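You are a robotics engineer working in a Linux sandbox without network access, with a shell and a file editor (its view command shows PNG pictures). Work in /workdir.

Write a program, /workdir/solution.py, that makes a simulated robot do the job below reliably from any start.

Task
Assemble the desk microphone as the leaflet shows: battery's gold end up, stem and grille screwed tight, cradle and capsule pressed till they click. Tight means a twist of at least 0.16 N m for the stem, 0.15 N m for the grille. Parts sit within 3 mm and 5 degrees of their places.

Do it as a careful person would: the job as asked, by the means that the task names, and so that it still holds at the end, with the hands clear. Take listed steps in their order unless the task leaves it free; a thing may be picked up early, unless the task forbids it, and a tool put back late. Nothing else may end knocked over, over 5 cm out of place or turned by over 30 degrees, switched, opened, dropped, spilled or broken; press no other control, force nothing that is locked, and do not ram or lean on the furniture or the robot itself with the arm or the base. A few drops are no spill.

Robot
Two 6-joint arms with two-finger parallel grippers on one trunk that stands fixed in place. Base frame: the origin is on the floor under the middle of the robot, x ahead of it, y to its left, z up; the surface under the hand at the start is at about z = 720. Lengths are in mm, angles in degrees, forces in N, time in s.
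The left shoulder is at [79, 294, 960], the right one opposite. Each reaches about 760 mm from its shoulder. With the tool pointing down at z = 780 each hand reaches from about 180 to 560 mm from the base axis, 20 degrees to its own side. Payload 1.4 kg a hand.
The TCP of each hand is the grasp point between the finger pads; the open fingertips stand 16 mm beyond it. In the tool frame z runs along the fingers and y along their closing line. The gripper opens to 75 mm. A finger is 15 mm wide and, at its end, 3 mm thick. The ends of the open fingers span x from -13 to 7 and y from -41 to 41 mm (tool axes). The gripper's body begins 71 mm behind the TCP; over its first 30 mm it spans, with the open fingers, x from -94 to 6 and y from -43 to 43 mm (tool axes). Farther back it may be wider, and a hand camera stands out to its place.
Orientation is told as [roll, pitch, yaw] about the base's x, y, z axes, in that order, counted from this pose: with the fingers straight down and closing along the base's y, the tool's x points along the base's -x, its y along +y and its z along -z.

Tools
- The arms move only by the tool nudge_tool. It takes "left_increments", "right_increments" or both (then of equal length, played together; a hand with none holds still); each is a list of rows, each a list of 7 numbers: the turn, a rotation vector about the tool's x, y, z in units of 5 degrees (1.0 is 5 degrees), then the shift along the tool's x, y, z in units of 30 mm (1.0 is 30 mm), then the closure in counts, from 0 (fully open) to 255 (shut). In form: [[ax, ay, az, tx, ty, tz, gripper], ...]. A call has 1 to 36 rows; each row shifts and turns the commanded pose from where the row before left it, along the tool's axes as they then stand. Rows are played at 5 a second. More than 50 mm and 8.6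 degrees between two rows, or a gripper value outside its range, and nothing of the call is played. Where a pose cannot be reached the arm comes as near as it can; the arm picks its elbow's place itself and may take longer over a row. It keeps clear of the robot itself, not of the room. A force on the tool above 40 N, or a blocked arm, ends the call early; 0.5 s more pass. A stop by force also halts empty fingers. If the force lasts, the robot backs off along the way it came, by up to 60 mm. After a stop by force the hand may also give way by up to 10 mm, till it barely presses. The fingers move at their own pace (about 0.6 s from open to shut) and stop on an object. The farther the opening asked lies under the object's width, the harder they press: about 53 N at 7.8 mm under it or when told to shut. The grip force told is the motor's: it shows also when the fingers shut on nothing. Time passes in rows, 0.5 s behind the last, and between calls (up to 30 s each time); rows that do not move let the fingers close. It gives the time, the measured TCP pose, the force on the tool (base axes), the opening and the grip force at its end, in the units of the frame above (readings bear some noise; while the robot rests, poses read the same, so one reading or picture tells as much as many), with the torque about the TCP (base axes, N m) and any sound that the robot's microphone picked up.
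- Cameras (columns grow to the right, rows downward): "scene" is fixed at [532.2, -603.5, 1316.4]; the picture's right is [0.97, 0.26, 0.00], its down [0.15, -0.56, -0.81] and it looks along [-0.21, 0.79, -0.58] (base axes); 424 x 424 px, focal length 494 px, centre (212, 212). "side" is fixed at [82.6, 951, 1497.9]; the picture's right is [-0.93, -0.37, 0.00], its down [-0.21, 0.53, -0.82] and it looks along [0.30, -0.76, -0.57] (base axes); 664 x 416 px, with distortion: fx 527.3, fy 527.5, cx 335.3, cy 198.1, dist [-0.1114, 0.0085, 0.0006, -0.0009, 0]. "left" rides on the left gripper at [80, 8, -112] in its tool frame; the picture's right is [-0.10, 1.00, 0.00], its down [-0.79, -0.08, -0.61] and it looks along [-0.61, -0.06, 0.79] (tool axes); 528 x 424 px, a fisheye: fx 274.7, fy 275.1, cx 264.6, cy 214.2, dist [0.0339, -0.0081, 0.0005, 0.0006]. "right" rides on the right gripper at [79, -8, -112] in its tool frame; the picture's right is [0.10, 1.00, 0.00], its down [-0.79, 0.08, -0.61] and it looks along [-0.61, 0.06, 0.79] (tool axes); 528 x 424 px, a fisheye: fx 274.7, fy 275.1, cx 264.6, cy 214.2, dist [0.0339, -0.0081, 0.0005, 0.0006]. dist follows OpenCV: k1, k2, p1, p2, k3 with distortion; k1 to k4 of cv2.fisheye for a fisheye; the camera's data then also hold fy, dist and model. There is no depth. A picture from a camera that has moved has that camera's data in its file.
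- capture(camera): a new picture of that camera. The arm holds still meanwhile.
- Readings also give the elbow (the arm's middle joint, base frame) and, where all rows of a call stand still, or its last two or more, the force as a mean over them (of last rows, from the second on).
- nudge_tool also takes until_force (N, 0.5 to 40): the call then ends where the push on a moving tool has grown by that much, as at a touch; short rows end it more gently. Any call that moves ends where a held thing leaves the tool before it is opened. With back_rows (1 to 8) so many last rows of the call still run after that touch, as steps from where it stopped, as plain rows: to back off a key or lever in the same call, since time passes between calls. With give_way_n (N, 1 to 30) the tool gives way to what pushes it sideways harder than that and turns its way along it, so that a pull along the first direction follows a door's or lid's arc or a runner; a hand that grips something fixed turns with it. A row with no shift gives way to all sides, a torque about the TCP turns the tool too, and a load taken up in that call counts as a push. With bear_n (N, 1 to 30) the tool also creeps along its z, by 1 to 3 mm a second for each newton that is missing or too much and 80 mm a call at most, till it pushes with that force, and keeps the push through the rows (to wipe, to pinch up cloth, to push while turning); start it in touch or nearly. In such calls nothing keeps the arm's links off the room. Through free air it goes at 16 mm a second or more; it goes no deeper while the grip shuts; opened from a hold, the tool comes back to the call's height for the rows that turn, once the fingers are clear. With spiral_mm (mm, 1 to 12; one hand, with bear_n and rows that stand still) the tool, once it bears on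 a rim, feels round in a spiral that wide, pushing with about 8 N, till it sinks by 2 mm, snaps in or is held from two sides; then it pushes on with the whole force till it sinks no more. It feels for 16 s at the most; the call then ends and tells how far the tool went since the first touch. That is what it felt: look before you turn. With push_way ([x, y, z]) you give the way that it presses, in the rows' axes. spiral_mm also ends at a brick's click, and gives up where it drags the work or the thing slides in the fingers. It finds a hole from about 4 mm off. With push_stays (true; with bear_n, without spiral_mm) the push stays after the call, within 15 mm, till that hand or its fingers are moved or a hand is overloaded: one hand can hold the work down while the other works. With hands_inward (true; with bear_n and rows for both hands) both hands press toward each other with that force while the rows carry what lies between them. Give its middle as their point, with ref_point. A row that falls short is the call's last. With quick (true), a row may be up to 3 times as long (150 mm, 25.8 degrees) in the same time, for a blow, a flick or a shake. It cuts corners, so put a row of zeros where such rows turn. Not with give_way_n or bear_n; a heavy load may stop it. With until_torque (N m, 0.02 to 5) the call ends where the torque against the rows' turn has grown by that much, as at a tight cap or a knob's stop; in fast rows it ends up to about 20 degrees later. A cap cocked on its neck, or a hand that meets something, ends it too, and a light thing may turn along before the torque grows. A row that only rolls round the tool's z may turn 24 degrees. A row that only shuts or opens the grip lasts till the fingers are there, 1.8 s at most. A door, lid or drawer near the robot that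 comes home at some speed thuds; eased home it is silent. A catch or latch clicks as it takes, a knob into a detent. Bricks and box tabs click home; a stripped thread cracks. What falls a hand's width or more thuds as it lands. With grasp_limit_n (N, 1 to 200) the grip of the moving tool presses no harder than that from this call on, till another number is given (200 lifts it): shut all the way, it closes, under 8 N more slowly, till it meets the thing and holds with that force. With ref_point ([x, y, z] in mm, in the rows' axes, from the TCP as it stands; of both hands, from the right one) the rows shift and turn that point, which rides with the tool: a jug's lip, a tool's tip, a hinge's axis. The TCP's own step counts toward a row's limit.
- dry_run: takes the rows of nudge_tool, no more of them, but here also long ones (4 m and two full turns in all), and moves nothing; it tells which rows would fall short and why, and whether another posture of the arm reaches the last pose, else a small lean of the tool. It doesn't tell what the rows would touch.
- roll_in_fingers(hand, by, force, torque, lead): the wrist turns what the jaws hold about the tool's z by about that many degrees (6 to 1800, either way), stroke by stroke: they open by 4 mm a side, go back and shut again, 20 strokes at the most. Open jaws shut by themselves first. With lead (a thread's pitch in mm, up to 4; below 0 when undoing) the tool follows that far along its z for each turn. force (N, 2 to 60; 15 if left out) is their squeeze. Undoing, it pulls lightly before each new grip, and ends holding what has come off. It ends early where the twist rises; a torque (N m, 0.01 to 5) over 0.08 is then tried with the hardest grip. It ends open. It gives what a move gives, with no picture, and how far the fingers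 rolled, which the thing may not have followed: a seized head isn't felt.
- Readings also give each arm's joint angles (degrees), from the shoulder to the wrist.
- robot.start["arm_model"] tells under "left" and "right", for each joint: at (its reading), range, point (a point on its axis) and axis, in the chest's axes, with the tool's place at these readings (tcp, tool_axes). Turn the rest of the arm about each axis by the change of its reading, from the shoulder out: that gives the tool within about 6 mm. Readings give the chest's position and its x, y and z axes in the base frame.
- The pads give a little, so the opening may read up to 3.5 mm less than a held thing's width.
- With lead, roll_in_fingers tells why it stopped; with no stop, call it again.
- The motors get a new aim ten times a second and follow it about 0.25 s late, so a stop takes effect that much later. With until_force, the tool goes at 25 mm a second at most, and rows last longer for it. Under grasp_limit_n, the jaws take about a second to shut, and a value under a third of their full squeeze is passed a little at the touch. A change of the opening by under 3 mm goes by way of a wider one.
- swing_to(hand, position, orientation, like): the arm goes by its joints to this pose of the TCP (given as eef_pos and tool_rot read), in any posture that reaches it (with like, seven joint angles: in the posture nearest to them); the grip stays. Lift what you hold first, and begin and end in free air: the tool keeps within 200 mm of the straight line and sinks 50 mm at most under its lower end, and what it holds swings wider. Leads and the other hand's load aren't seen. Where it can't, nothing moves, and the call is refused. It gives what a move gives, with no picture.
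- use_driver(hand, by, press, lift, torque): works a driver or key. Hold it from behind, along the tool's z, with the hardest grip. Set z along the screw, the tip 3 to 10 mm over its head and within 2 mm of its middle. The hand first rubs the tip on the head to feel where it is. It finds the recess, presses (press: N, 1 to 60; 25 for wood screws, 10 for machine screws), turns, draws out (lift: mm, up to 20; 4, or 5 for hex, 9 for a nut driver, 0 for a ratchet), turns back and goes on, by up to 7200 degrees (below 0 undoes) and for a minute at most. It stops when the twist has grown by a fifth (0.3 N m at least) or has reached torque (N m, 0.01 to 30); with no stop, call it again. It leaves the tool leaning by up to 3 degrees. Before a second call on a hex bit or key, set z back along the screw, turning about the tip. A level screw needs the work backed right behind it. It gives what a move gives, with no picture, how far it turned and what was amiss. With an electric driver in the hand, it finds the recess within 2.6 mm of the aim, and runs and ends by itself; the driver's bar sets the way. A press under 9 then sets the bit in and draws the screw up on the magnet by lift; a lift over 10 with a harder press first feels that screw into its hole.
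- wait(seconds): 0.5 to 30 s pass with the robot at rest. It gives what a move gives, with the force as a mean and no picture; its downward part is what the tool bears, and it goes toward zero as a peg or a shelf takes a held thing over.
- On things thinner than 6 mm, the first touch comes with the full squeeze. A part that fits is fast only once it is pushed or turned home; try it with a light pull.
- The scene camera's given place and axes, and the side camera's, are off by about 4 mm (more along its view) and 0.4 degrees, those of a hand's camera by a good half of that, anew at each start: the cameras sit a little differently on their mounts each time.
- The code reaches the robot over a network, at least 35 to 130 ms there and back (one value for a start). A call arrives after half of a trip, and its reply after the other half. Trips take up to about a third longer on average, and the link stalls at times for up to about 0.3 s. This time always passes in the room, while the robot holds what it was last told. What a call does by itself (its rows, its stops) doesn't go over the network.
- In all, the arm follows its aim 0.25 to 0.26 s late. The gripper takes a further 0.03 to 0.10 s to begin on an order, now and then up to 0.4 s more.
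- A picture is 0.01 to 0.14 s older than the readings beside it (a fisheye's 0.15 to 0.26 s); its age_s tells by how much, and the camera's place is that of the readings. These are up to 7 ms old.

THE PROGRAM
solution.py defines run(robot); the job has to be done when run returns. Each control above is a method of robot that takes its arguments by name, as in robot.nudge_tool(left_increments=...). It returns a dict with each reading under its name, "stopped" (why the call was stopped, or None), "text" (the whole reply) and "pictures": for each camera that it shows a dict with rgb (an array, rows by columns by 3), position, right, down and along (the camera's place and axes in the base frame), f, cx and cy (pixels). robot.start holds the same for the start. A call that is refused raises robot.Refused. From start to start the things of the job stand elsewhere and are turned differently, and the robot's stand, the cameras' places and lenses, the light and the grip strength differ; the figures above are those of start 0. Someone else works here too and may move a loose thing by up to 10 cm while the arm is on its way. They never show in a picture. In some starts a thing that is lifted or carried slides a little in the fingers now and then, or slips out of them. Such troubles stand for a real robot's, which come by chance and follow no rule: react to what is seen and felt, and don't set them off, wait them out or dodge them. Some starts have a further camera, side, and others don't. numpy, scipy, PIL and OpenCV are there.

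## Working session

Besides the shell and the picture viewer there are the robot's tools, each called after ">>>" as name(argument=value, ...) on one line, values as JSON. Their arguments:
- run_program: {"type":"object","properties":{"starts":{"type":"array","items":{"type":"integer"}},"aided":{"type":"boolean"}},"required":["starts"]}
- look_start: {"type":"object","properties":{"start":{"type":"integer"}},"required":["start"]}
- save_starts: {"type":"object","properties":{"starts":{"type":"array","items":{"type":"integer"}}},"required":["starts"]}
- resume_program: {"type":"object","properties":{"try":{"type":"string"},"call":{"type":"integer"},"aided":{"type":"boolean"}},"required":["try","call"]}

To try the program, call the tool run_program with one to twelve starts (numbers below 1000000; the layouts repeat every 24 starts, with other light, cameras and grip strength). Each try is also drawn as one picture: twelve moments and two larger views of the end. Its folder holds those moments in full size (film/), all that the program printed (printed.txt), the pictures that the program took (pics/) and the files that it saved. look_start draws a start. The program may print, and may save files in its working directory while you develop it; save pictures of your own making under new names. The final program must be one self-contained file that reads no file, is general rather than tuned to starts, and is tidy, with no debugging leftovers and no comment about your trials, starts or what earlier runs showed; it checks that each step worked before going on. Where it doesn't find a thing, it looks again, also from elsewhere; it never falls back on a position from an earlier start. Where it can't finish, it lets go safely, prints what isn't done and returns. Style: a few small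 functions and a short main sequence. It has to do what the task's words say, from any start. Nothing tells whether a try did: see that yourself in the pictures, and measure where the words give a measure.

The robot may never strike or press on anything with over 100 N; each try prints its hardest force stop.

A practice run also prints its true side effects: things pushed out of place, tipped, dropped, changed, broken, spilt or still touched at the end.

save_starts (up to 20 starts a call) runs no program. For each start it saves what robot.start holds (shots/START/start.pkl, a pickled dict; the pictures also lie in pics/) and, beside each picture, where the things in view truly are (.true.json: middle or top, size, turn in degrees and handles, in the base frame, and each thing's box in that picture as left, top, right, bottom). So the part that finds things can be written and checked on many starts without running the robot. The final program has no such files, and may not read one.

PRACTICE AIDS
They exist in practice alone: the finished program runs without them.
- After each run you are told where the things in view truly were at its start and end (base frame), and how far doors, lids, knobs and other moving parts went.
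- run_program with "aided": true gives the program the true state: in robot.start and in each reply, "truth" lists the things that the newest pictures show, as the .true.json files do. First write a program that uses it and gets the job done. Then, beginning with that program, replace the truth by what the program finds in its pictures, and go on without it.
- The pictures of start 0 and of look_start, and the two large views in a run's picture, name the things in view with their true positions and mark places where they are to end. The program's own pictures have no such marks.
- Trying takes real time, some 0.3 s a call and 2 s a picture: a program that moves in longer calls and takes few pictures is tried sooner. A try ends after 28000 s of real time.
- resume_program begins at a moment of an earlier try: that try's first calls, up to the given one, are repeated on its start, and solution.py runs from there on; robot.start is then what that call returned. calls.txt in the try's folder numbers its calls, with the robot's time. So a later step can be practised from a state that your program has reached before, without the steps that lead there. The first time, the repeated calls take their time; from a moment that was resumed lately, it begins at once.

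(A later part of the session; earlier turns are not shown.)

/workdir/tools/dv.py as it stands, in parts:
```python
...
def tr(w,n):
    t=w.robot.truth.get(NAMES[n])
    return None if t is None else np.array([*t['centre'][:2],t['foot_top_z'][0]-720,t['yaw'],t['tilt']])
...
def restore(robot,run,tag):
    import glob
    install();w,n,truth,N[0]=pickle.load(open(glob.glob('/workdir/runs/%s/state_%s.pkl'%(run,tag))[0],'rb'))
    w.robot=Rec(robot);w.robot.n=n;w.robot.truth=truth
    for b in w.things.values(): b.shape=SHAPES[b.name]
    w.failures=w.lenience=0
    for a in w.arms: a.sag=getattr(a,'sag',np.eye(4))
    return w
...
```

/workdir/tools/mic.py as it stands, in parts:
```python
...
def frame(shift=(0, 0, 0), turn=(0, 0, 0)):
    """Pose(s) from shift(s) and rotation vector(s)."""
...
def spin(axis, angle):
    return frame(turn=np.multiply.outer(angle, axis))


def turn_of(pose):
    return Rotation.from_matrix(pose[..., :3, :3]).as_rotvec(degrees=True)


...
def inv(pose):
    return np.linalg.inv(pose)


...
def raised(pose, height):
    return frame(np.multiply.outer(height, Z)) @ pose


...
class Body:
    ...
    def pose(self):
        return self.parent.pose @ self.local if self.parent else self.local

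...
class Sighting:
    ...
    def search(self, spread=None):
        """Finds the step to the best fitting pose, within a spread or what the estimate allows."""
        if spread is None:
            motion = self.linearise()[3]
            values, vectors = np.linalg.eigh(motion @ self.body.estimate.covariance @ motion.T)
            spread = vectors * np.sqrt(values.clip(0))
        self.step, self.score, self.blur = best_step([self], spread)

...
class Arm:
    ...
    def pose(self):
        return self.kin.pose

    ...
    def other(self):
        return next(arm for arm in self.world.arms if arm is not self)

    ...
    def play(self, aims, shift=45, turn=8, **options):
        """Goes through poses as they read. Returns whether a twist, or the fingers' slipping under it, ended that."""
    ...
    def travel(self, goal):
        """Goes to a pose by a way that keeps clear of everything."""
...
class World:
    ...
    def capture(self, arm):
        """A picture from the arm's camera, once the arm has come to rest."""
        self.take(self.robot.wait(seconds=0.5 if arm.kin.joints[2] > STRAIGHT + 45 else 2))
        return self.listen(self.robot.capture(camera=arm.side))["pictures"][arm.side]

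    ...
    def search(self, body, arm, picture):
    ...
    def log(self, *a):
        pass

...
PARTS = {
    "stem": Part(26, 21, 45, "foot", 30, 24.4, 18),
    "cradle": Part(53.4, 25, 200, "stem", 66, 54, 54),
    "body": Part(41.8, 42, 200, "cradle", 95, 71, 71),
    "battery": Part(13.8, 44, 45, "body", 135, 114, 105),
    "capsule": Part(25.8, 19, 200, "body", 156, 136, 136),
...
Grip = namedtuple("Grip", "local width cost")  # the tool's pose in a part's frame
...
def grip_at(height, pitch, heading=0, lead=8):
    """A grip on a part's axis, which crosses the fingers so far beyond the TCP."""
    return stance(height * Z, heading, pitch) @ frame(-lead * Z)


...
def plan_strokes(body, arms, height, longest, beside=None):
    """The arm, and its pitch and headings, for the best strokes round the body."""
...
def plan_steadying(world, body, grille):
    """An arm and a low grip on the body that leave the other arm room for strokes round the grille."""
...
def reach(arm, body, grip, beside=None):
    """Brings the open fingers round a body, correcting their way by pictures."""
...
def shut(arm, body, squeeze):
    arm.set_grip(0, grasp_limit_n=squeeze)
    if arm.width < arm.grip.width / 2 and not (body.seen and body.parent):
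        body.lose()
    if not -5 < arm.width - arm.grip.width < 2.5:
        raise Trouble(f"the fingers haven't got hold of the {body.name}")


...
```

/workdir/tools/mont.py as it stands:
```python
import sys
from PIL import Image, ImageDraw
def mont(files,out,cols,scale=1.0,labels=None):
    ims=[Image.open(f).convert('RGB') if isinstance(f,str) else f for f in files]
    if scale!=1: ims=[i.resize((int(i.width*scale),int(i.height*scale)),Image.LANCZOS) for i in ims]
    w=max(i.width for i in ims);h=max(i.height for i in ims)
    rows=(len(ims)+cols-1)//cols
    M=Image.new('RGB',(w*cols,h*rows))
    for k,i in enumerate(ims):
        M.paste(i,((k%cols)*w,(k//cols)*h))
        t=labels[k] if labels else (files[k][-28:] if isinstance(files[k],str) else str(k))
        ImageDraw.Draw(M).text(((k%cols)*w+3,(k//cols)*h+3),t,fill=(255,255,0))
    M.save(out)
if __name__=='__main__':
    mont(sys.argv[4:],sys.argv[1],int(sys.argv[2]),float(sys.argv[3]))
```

View /workdir/runs/063_start188/film.png

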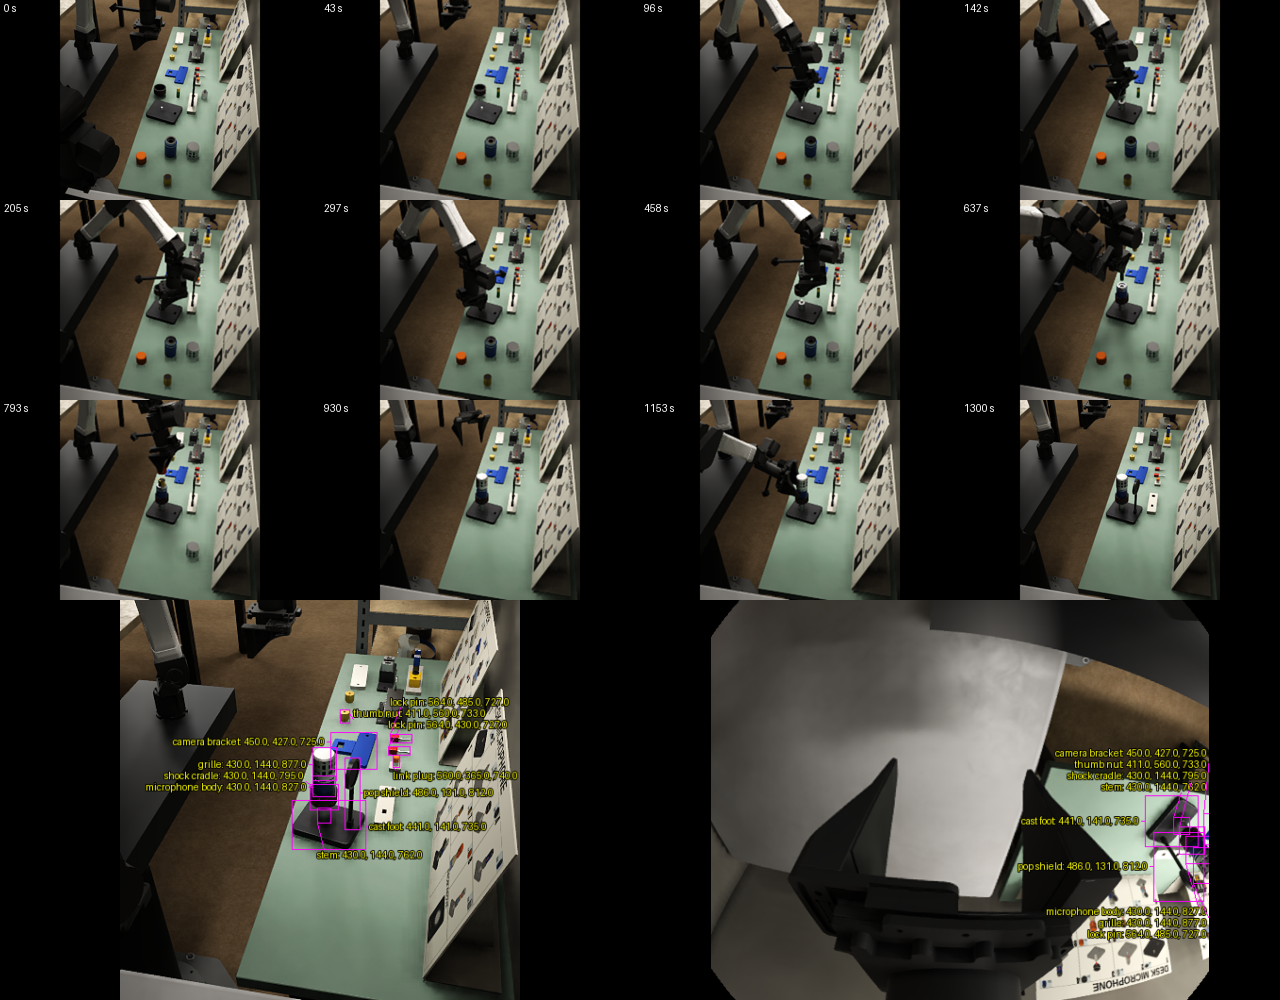

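```bash
cd /workdir; cmp solution.py final_v2.py && echo same; cat > /tmp/m2.py <<'E'
import sys,glob; sys.path.insert(0,'/workdir/tools')
from h import *
from mont import mont
ims=[];lab=[]
for d in sorted(glob.glob('/workdir/runs/063_*')):
    fs=sorted([f for f in glob.glob(d+'/pics/*.png') if '/000_' not in f],key=lambda f:int(os.path.basename(f).split('_')[0]))
    ims.append(Image.open(fs[-3]).convert('RGB'));lab.append(d[-3:]+' '+os.path.basename(fs[-3]))
mont(ims,'view/a.png',4,.8,lab)
E
tools/py /tmp/m2.py
```

```text
same
```

View /workdir/view/a.png

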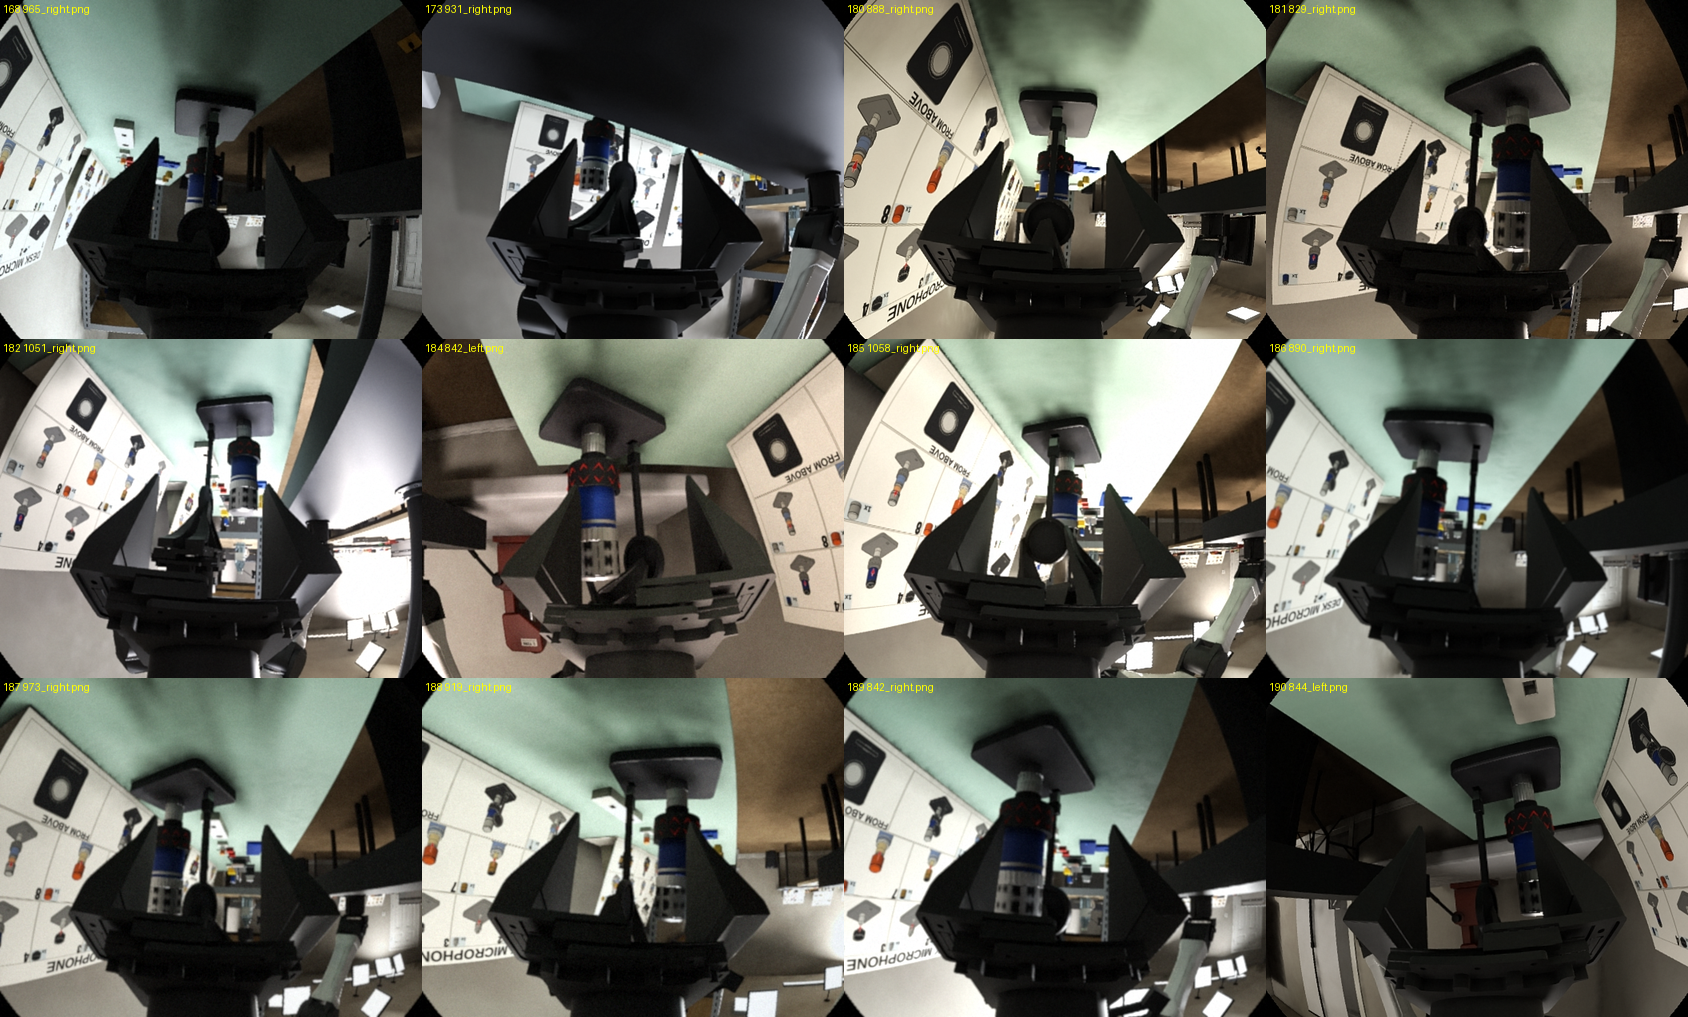

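```bash
cd /workdir; cat > /tmp/m3.py <<'E'
import sys,glob; sys.path.insert(0,'/workdir/tools')
from h import *
from mont import mont
def g(f,box,gam=.45):
    a=np.array(Image.open(f).convert('RGB'))/255.
    return Image.fromarray((a**gam*255).astype(np.uint8)).crop(box).resize((480,480),Image.BICUBIC)
R='/workdir/runs/063_start%d/pics/%s.png'
ims=[g(R%(180,'888_right'),(160,130,350,320)),g(R%(185,'1058_right'),(160,120,350,310)),g(R%(186,'890_right'),(160,120,350,310)),g(R%(190,'844_left'),(428,30,528,130),.6),g(R%(180,'888_right'),(10,200,140,330),1),g(R%(184,'842_left'),(160,110,370,320))]
mont(ims,'view/a.png',3,1,['180 same yaw','185 turned 180','186 edge','leaflet','leaflet','184'])
E
tools/py /tmp/m3.py; grep -h -i -A12 'pop shield' shots/0/pics/*scene.true.json start0/pics/*true* 2>/dev/null | tr -d ' \n' | cut -c1-900
```

```text
{"time_s":0.0,"things":[{"name":"castfoot","centre":[370.0,20.0,735.0],"size":[104.0,127.0,30.0],"yaw":9.0,"tilt":0,"foot_top_z":[720.0,750.0],"box":[183,245,249,304]},{"name":"microphonebody","centre":[522.0,40.0,755.0],"size":[42.0,42.0,71.0],"yaw":146.0,"tilt":0,"foot_top_z":[720.0,791.0],"box":[295,246,324,293]},{"name":"battery","centre":[473.0,147.0,745.0],"size":[14.0,14.0,50.0],"yaw":119.0,"tilt":0,"foot_top_z":[720.0,770.0],"box":[283,219,293,244]},{"name":"foamsleeve","centre":[474.0,-64.0,736.0],"size":[35.0,35.0,32.0],"yaw":23.0,"tilt":0,"foot_top_z":[720.0,752.0],"box":[258,303,281,333]},{"name":"popshield","centre":[500.0,141.0,812.0],"size":[60.0,10.0,176.0],"yaw":-90.0,"tilt":0,"foot_top_z":[724.0,900.0],"box":[299,160,315,242]},{"name":"stem","centre":[526.0,-87.0,744.0],"size":[26.0,26.0,48.0],"yaw":-177.0,"tilt":0,"foot_top_z":[720.0,768.0],"box":[291,318,312,350]},{"n
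```

View /workdir/view/a.png

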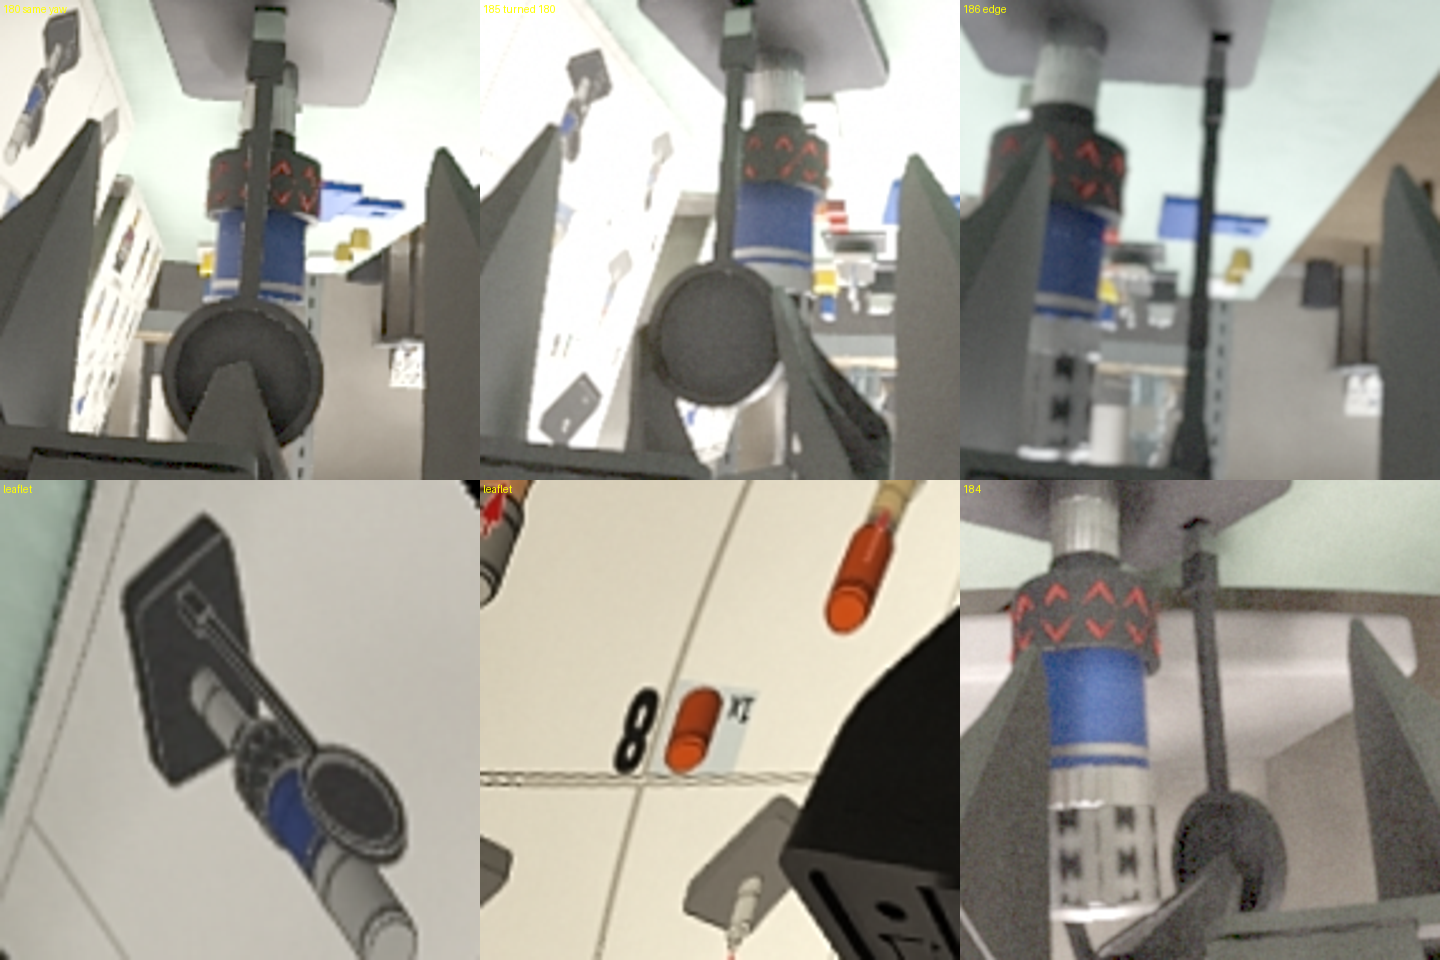

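```bash
cd /workdir; python - <<'E'
import re,glob,numpy as np
for f in sorted(glob.glob('runs/062_*/log.txt')):
    part=None;free={};last={};why={};prev=''
    for l in open(f):
        m=re.search(r'===== (\w+)',l)
        if m: part=m[1]
        m=re.search(r'stroke (slow)? *(-?\d+) (STOP)? *T\[(.*?)\]',l)
        if m:
            t=float(m[4].split()[2])/100
            if m[1] and m[3]: last[part]=t;why[part]=re.search(r'torque grew|left the tool',prev)[0]
            elif not m[3]: free.setdefault(part,[]).append(t)
        if 'stopped in' in l: prev=l
    print(f[5:17],'  '.join('%s: stop %.2f free %.2f (%s)'%(p,last[p],np.median(free[p]),why[p]) for p in ('stem','grille')))
E
grep -l -i crack runs/062_*/log.txt | wc -l
```

```text
062_start145 stem: stop -0.07 free 0.08 (torque grew)  grille: stop 0.02 free 0.10 (torque grew)
062_start146 stem: stop -0.05 free 0.10 (torque grew)  grille: stop 0.00 free 0.08 (torque grew)
062_start147 stem: stop 0.15 free 0.07 (torque grew)  grille: stop -0.03 free 0.09 (torque grew)
062_start148 stem: stop 0.03 free 0.08 (torque grew)  grille: stop 0.04 free 0.08 (torque grew)
062_start150 stem: stop -0.11 free 0.08 (torque grew)  grille: stop -0.02 free 0.08 (torque grew)
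062_start151 stem: stop 0.01 free 0.06 (torque grew)  grille: stop -0.06 free 0.07 (torque grew)
062_start152 stem: stop -0.01 free 0.08 (torque grew)  grille: stop 0.03 free 0.10 (torque grew)
062_start153 stem: stop 0.05 free 0.08 (torque grew)  grille: stop 0.04 free 0.10 (torque grew)
062_start154 stem: stop -0.02 free 0.08 (torque grew)  grille: stop 0.01 free 0.08 (torque grew)
062_start155 stem: stop 0.03 free 0.08 (torque grew)  grille: stop -0.07 free 0.10 (torque grew)
062_start159 stem: stop -0.03 free 0.08 (torque grew)  grille: stop -0.12 free 0.07 (torque grew)
062_start167 stem: stop 0.04 free 0.08 (torque grew)  grille: stop -0.03 free 0.10 (torque grew)
0
```

```bash
cd /workdir; grep '=====' runs/062_start148/log.txt | cut -c1-30; cat > solution.py <<'E'
import sys; sys.path.insert(0,'/workdir/tools')
import dv
from h import *
def run(robot):
    out=sys.stdout;sys.stdout=open('log.txt','w')
    name='stem' if robot.start['t']<600 else 'grille'
    w=dv.restore(robot,'062_start148',{'stem':'cradle','grille':'shield'}[name]);b=w.things[name];base='foot' if name=='stem' else 'body';beside=None
    if name=='stem': h=23;s=plan_strokes(b,w.arms,h,170);s.arm.other.travel(s.arm.other.rest)
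    else:
        h=33;_,a,grip,s=plan_steadying(w,w.things['body'],b);a.other.travel(a.other.rest);mic.reach(a,w.things['body'],grip);shut(a,w.things['body'],200);beside=(a.pose,a.width)
    arm=s.arm;mid=(s.first+s.last)/2
    mic.reach(arm,b,Grip(inv(b.pose)@frame(b.pose[:3,3])@grip_at(h,s.pitch,mid),PARTS[name].width,0),beside);shut(arm,b,200)
    c=frame(b.pose[:3,3]);aim0=raised(arm.aim,-8);arm.play([aim0]);r0=arm.kin.read;c=frame((r0@frame(8*Z))[:3,3])
    def step(a):
        arm.play([c@spin(Z,a)@inv(c)@aim0]);t=w.robot.last[arm.side+'_torque'][2];w.robot.capture(camera='scene')
        print('%s aim %+5.1f hand %+5.1f torque %+.2f  true %s-%s %.0f, %s %.0f'%(name,a,turn_of(arm.kin.read@inv(r0))[2],t,name,base,(dv.tr(w,name)[3]-dv.tr(w,base)[3])%360,base,dv.tr(w,base)[3]),file=out);return t
    a=0;step(0)
    while a>-12:
        a-=.75
        if step(a)>.36: break
    for a in np.arange(0,16,.75): step(a)
E
```

```text
  0 ===== stem t=0 foot [352. 
167 ===== cradle t=0 foot [351
228 ===== body t=0 foot [351. 
293 ===== battery t=0 foot [35
385 ===== capsule t=0 foot [35
448 ===== sleeve t=0 foot [351
520 ===== grille t=0 foot [351
744 ===== shield t=1120 foot [
```

>>> resume_program(try="062_start148", call=167, aided=true)

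```text
start 148: the program ran to its end; ended at 338 s after 71 calls; force stops 0; side effects: mic stem is still touched; picture: runs/064_start148/film.png
truly, at the start (base frame, mm): cast foot middle [352.0, -30.0, 735.0], turned -29.0 degrees; microphone body middle [305.0, -222.0, 755.0], turned 81.0 degrees; battery middle [456.0, -8.0, 745.0], turned 108.0 degrees; foam sleeve middle [476.0, -273.0, 736.0], turned 2.0 degrees; pop shield middle [450.0, 91.0, 812.0], turned -90.0 degrees; stem middle [491.0, -60.0, 744.0], turned -70.0 degrees; shock cradle middle [321.0, 153.0, 740.0], turned -48.0 degrees; capsule middle [390.0, -240.0, 736.0], turned -17.0 degrees; grille middle [476.0, -125.0, 743.0], turned -2.0 degrees; link plug middle [460.0, 265.0, 740.0], turned -90.0 degrees; camera bracket middle [350.0, 327.0, 725.0], turned -94.0 degrees; lock pin middle [464.0, 330.0, 727.0], turned -90.0 degrees; leaflet middle [619.0, -40.0, 867.0], turned -90.0 degrees; lock pin middle [464.0, 385.0, 727.0], turned -90.0 degrees; thumb nut middle [311.0, 460.0, 733.0], turned -90.0 degrees
truly, at the end (base frame, mm): cast foot middle [351.0, -29.0, 735.0], turned -28.0 degrees; microphone body middle [305.0, -222.0, 755.0], turned 81.0 degrees; battery middle [456.0, -8.0, 745.0], turned 108.0 degrees; foam sleeve middle [476.0, -273.0, 736.0], turned 2.0 degrees; pop shield middle [450.0, 91.0, 812.0], turned -90.0 degrees; stem middle [357.0, -19.0, 762.0], turned 158.0 degrees; shock cradle middle [321.0, 153.0, 740.0], turned -48.0 degrees; capsule middle [390.0, -240.0, 736.0], turned -17.0 degrees; grille middle [476.0, -125.0, 743.0], turned -2.0 degrees; leaflet middle [619.0, -40.0, 867.0], turned -90.0 degrees; link plug middle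 [460.0, 265.0, 740.0], turned -90.0 degrees; camera bracket middle [350.0, 327.0, 725.0], turned -94.0 degrees; lock pin middle [464.0, 330.0, 727.0], turned -90.0 degrees; lock pin middle [464.0, 385.0, 727.0], turned -90.0 degrees
stem aim  +0.0 hand  +0.0 torque +0.00  true stem-foot 174, foot -28
stem aim  -0.8 hand  -0.1 torque +0.04  true stem-foot 174, foot -28
stem aim  -1.5 hand  -0.4 torque +0.15  true stem-foot 174, foot -28
stem aim  -2.2 hand  -0.4 torque +0.24  true stem-foot 174, foot -28
stem aim  -3.0 hand  -0.7 torque +0.49  true stem-foot 175, foot -29
stem aim  +0.0 hand  -0.3 torque -0.08  true stem-foot 175, foot -29
stem aim  +0.8 hand  -0.1 torque -0.10  true stem-foot 175, foot -29
stem aim  +1.5 hand  +0.0 torque -0.22  true stem-foot 174, foot -28
stem aim  +2.2 hand  +0.1 torque -0.26  true stem-foot 175, foot -28
stem aim  +3.0 hand  +0.7 torque -0.33  true stem-foot 175, foot -28
stem aim  +3.8 hand  +1.4 torque -0.32  true stem-foot 175, foot -28
stem aim  +4.5 hand  +2.1 torque -0.30  true stem-foot 176, foot -28
stem aim  +5.2 hand  +2.8 torque -0.30  true stem-foot 177, foot -28
stem aim  +6.0 hand  +3.5 torque -0.31  true stem-foot 177, foot -28
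stem aim  +6.8 hand  +4.5 torque -0.26  true stem-foot 178, foot -28
stem aim  +7.5 hand  +5.1 torque -0.28  true stem-foot 179, foot -28
stem aim  +8.2 hand  +5.8 torque -0.34  true stem-foot 179, foot -28
stem aim  +9.0 hand  +6.8 torque -0.38  true stem-foot 180, foot -28
stem aim  +9.8 hand  +7.5 torque -0.30  true stem-foot 181, foot -28
stem aim +10.5 hand  +8.3 torque -0.30  true stem-foot 181, foot -28
stem aim +11.2 hand  +9.1 torque -0.29  true stem-foot 182, foot -28
stem aim +12.0 hand +10.0 torque -0.30  true stem-foot 183, foot -28
stem aim +12.8 hand +10.6 torque -0.28  true stem-foot 184, foot -28
stem aim +13.5 hand +11.7 torque -0.23  true stem-foot 184, foot -28
stem aim +14.2 hand +12.3 torque -0.24  true stem-foot 185, foot -28
stem aim +15.0 hand +12.8 torque -0.26  true stem-foot 185, foot -28
stem aim +15.8 hand +14.0 torque -0.25  true stem-foot 186, foot -28
```

>>> resume_program(try="062_start148", call=744, aided=true)

```text
start 148: the program ran to its end; ended at 1195 s after 88 calls; force stops 0; side effects: mic body is still touched; mic grille is still touched; picture: runs/065_start148/film.png
truly, at the start (base frame, mm): cast foot middle [352.0, -30.0, 735.0], turned -29.0 degrees; microphone body middle [305.0, -222.0, 755.0], turned 81.0 degrees; battery middle [456.0, -8.0, 745.0], turned 108.0 degrees; foam sleeve middle [476.0, -273.0, 736.0], turned 2.0 degrees; pop shield middle [450.0, 91.0, 812.0], turned -90.0 degrees; stem middle [491.0, -60.0, 744.0], turned -70.0 degrees; shock cradle middle [321.0, 153.0, 740.0], turned -48.0 degrees; capsule middle [390.0, -240.0, 736.0], turned -17.0 degrees; grille middle [476.0, -125.0, 743.0], turned -2.0 degrees; link plug middle [460.0, 265.0, 740.0], turned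 -90.0 degrees; camera bracket middle [350.0, 327.0, 725.0], turned -94.0 degrees; lock pin middle [464.0, 330.0, 727.0], turned -90.0 degrees; leaflet middle [619.0, -40.0, 867.0], turned -90.0 degrees; lock pin middle [464.0, 385.0, 727.0], turned -90.0 degrees; thumb nut middle [311.0, 460.0, 733.0], turned -90.0 degrees
truly, at the end (base frame, mm): cast foot middle [352.0, -29.0, 735.0], turned -29.0 degrees; microphone body middle [357.0, -20.0, 827.0], turned 146.0 degrees; battery middle [357.0, -20.0, 850.0], turned -157.0 degrees; foam sleeve middle [356.0, -20.0, 878.0], turned 59.0 degrees; pop shield middle [450.0, 91.0, 812.0], turned -90.0 degrees; stem middle [357.0, -19.0, 762.0], turned 146.0 degrees; shock cradle middle [357.0, -19.0, 795.0], turned -65.0 degrees; capsule middle [357.0, -20.0, 872.0], turned 37.0 degrees; grille middle [357.0, -20.0, 877.0], turned 92.0 degrees; leaflet middle [619.0, -40.0, 867.0], turned -90.0 degrees; link plug middle [460.0, 265.0, 740.0], turned -90.0 degrees; camera bracket middle [350.0, 327.0, 725.0], turned -94.0 degrees; lock pin middle [464.0, 330.0, 727.0], turned -90.0 degrees; lock pin middle [464.0, 385.0, 727.0], turned -90.0 degrees
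grille aim  +0.0 hand  +0.0 torque -0.02  true grille-body 292, body 145
grille aim  -0.8 hand  -0.1 torque +0.09  true grille-body 292, body 145
grille aim  -1.5 hand  -0.2 torque +0.29  true grille-body 292, body 145
grille aim  -2.2 hand  -0.5 torque +0.29  true grille-body 292, body 145
grille aim  -3.0 hand  -0.6 torque +0.38  true grille-body 292, body 145
grille aim  +0.0 hand  -0.3 torque -0.17  true grille-body 292, body 145
grille aim  +0.8 hand  -0.1 torque -0.25  true grille-body 292, body 145
grille aim  +1.5 hand  +0.6 torque -0.30  true grille-body 293, body 145
grille aim  +2.2 hand  +1.1 torque -0.32  true grille-body 293, body 145
grille aim  +3.0 hand  +2.1 torque -0.28  true grille-body 294, body 145
grille aim  +3.8 hand  +2.5 torque -0.36  true grille-body 295, body 145
grille aim  +4.5 hand  +3.6 torque -0.26  true grille-body 296, body 145
grille aim  +5.2 hand  +4.0 torque -0.28  true grille-body 296, body 145
grille aim  +6.0 hand  +5.1 torque -0.23  true grille-body 297, body 145
grille aim  +6.8 hand  +5.4 torque -0.26  true grille-body 298, body 145
grille aim  +7.5 hand  +6.5 torque -0.34  true grille-body 299, body 145
grille aim  +8.2 hand  +7.3 torque -0.26  true grille-body 299, body 145
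grille aim  +9.0 hand  +8.3 torque -0.28  true grille-body 300, body 145
grille aim  +9.8 hand  +8.7 torque -0.27  true grille-body 301, body 145
grille aim +10.5 hand  +9.8 torque -0.26  true grille-body 301, body 146
grille aim +11.2 hand +10.5 torque -0.21  true grille-body 302, body 146
grille aim +12.0 hand +11.3 torque -0.21  true grille-body 302, body 146
grille aim +12.8 hand +12.1 torque -0.22  true grille-body 303, body 146
grille aim +13.5 hand +12.9 torque -0.23  true grille-body 304, body 146
grille aim +14.2 hand +13.9 torque -0.21  true grille-body 305, body 146
grille aim +15.0 hand +14.3 torque -0.23  true grille-body 306, body 146
grille aim +15.8 hand +15.3 torque -0.25  true grille-body 306, body 146
```

```bash
cd /workdir; cp solution.py tools/probe_tight.py; cp final_v2.py solution.py
```

```text
(no output)
```

```bash
cd /workdir; cmp solution.py runs/063_start168/solution.py && echo "identical to the tested file"; python -c "import ast;ast.parse(open('solution.py').read())" && echo parses; grep -nE "^(import|from) " solution.py; grep -nE "print\(|open\(|pickle|truth|sys\.path" solution.py; grep -n "#" solution.py | sed 's/  */ /g' | cut -c1-170; tail -16 solution.py; cat runs/063_*/printed.txt | sort | uniq -c
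```

```text
identical to the tested file
parses
7:import functools
8:import itertools
9:from collections import namedtuple
11:import cv2
12:import numpy as np
13:from scipy.ndimage import distance_transform_edt
14:from scipy.spatial import ConvexHull
15:from scipy.spatial.distance import cdist
16:from scipy.spatial.transform import Rotation
1593:            print(f"{body.name}: {trouble}")
1606:            print(f"{arm.side} hand: {trouble}")
1618:        print(f"Stopped: {trouble}")
1620:    print(f"Not done: {', '.join(left)}" if left else "The microphone is assembled.")
27:# ---------------------------------------------------------------------------------- poses
85:# --------------------------------------------------------------------------------- shapes
181:STUD, SOCKET, PLATE = 11.5, -46.5, 17.5 # on the foot: two places along its y, and its top
209:# ------------------------------------------------------------------------------- pictures
211:MATERIALS = { # logs of brightness, redness and blueness; their spreads
284:# --------------------------------------------------------------------------------- filter
477:# ----------------------------------------------------------------------------------- arms
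479:DOWN = spin(Y, 180) # the tool pointing down, closing along y
482:STIFFNESS = np.radians([75, 75, 75, 13, 9, 8]) * 1000 # N mm for each degree that a joint gives way
483:STRAIGHT = -76.2 # the elbow's angle with the arm stretched out
538: rows = (adjoint(inv(self.pose)) @ self.motion())[:3] / 4 # a hanging tool's place reads well
636: self.aim, self.closure = self.kin.read, 0 # what the motors were last told
637: self.sag = np.eye(4) # from the reading to the aim, in free air
822:# -------------------------------------------------------------------------------- finding
843:PATCHES = { # the first two serve the coarse search
867:SLIDE = np.array([0.5, 0.1, 0.5, 0.1, 0.6, 0.1]) # how far a thing may slide between the pads unnoticed
869: "sleeve": 1.2, "capsule": 1.25, "battery": 1.1, "stem": 1.23} # the rating that counts as a find
870:LEEWAY = np.diag([1.5, 1.5, 2.5, 1, 1, 1.5]) # how far a find by colours may be from the edges' fit
964:# ---------------------------------------------------------------------------------- world
966:WALL = 250 # how far behind the shield's holder the bench ends
1066: twin = pose @ spin(Z, 180) # partly hidden, it looks alike both ways round
1138:# ------------------------------------------------------------------------------- planning
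1140:# A part's width between the pads, the height at which it is held and the squeeze (N); what it goes
1141:# onto; and the heights of its underside as it meets that, as it is let go, and at the end.
1153:CLICKS = dict(zip(PARTS, (0, 1, 1, 1, 2, 2, 2, 0))) # how many catches have clicked with each part on
1154:HOVER, LIFT = 45, 25 # how far from a grip the open hand waits, and a load
1155:THREAD = 1.2 # how far a turn screws a part down
1156:MAKESHIFT = 0.8 # the cost of a grip that only serves to fetch a part
1157:SPARE = 12 # how much wider than a part the fingers open
1159:Grip = namedtuple("Grip", "local width cost") # the tool's pose in a part's frame
1262:# ------------------------------------------------------------------------------- handling
1264:PECKS = [(0, 0), (-1.5, 0), (1.5, 0), (0, 1.5), (0, -1.5), (-3.5, 0), (3.5, 0)] # ahead of the hand, and aside
1465:# ------------------------------------------------------------------------------ fastening
1580:# -------------------------------------------------------------------------------- the job
        except (Trouble, world.robot.Refused) as trouble:
            print(f"{arm.side} hand: {trouble}")


def run(robot):
    world, left = World(robot), list(PARTS)
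    try:
        for arm in world.arms:
            world.survey(arm, robot.start["pictures"][arm.side])
        while left:
            fit(world, world.things[left[0]])
            left.pop(0)
    except (Trouble, robot.Refused) as trouble:
        print(f"Stopped: {trouble}")
    clear_hands(world)
    print(f"Not done: {', '.join(left)}" if left else "The microphone is assembled.")
     12 The microphone is assembled.
      1 capsule: it found no way there; nothing moved
      4 cradle: it has slid in the fingers
      1 grille: it found no way there; nothing moved
      1 grille: the right arm is kept from going there
      1 sleeve: it has slid in the fingers
      1 sleeve: the left arm has no clear way
      3 stem: the stem isn't where it was
```

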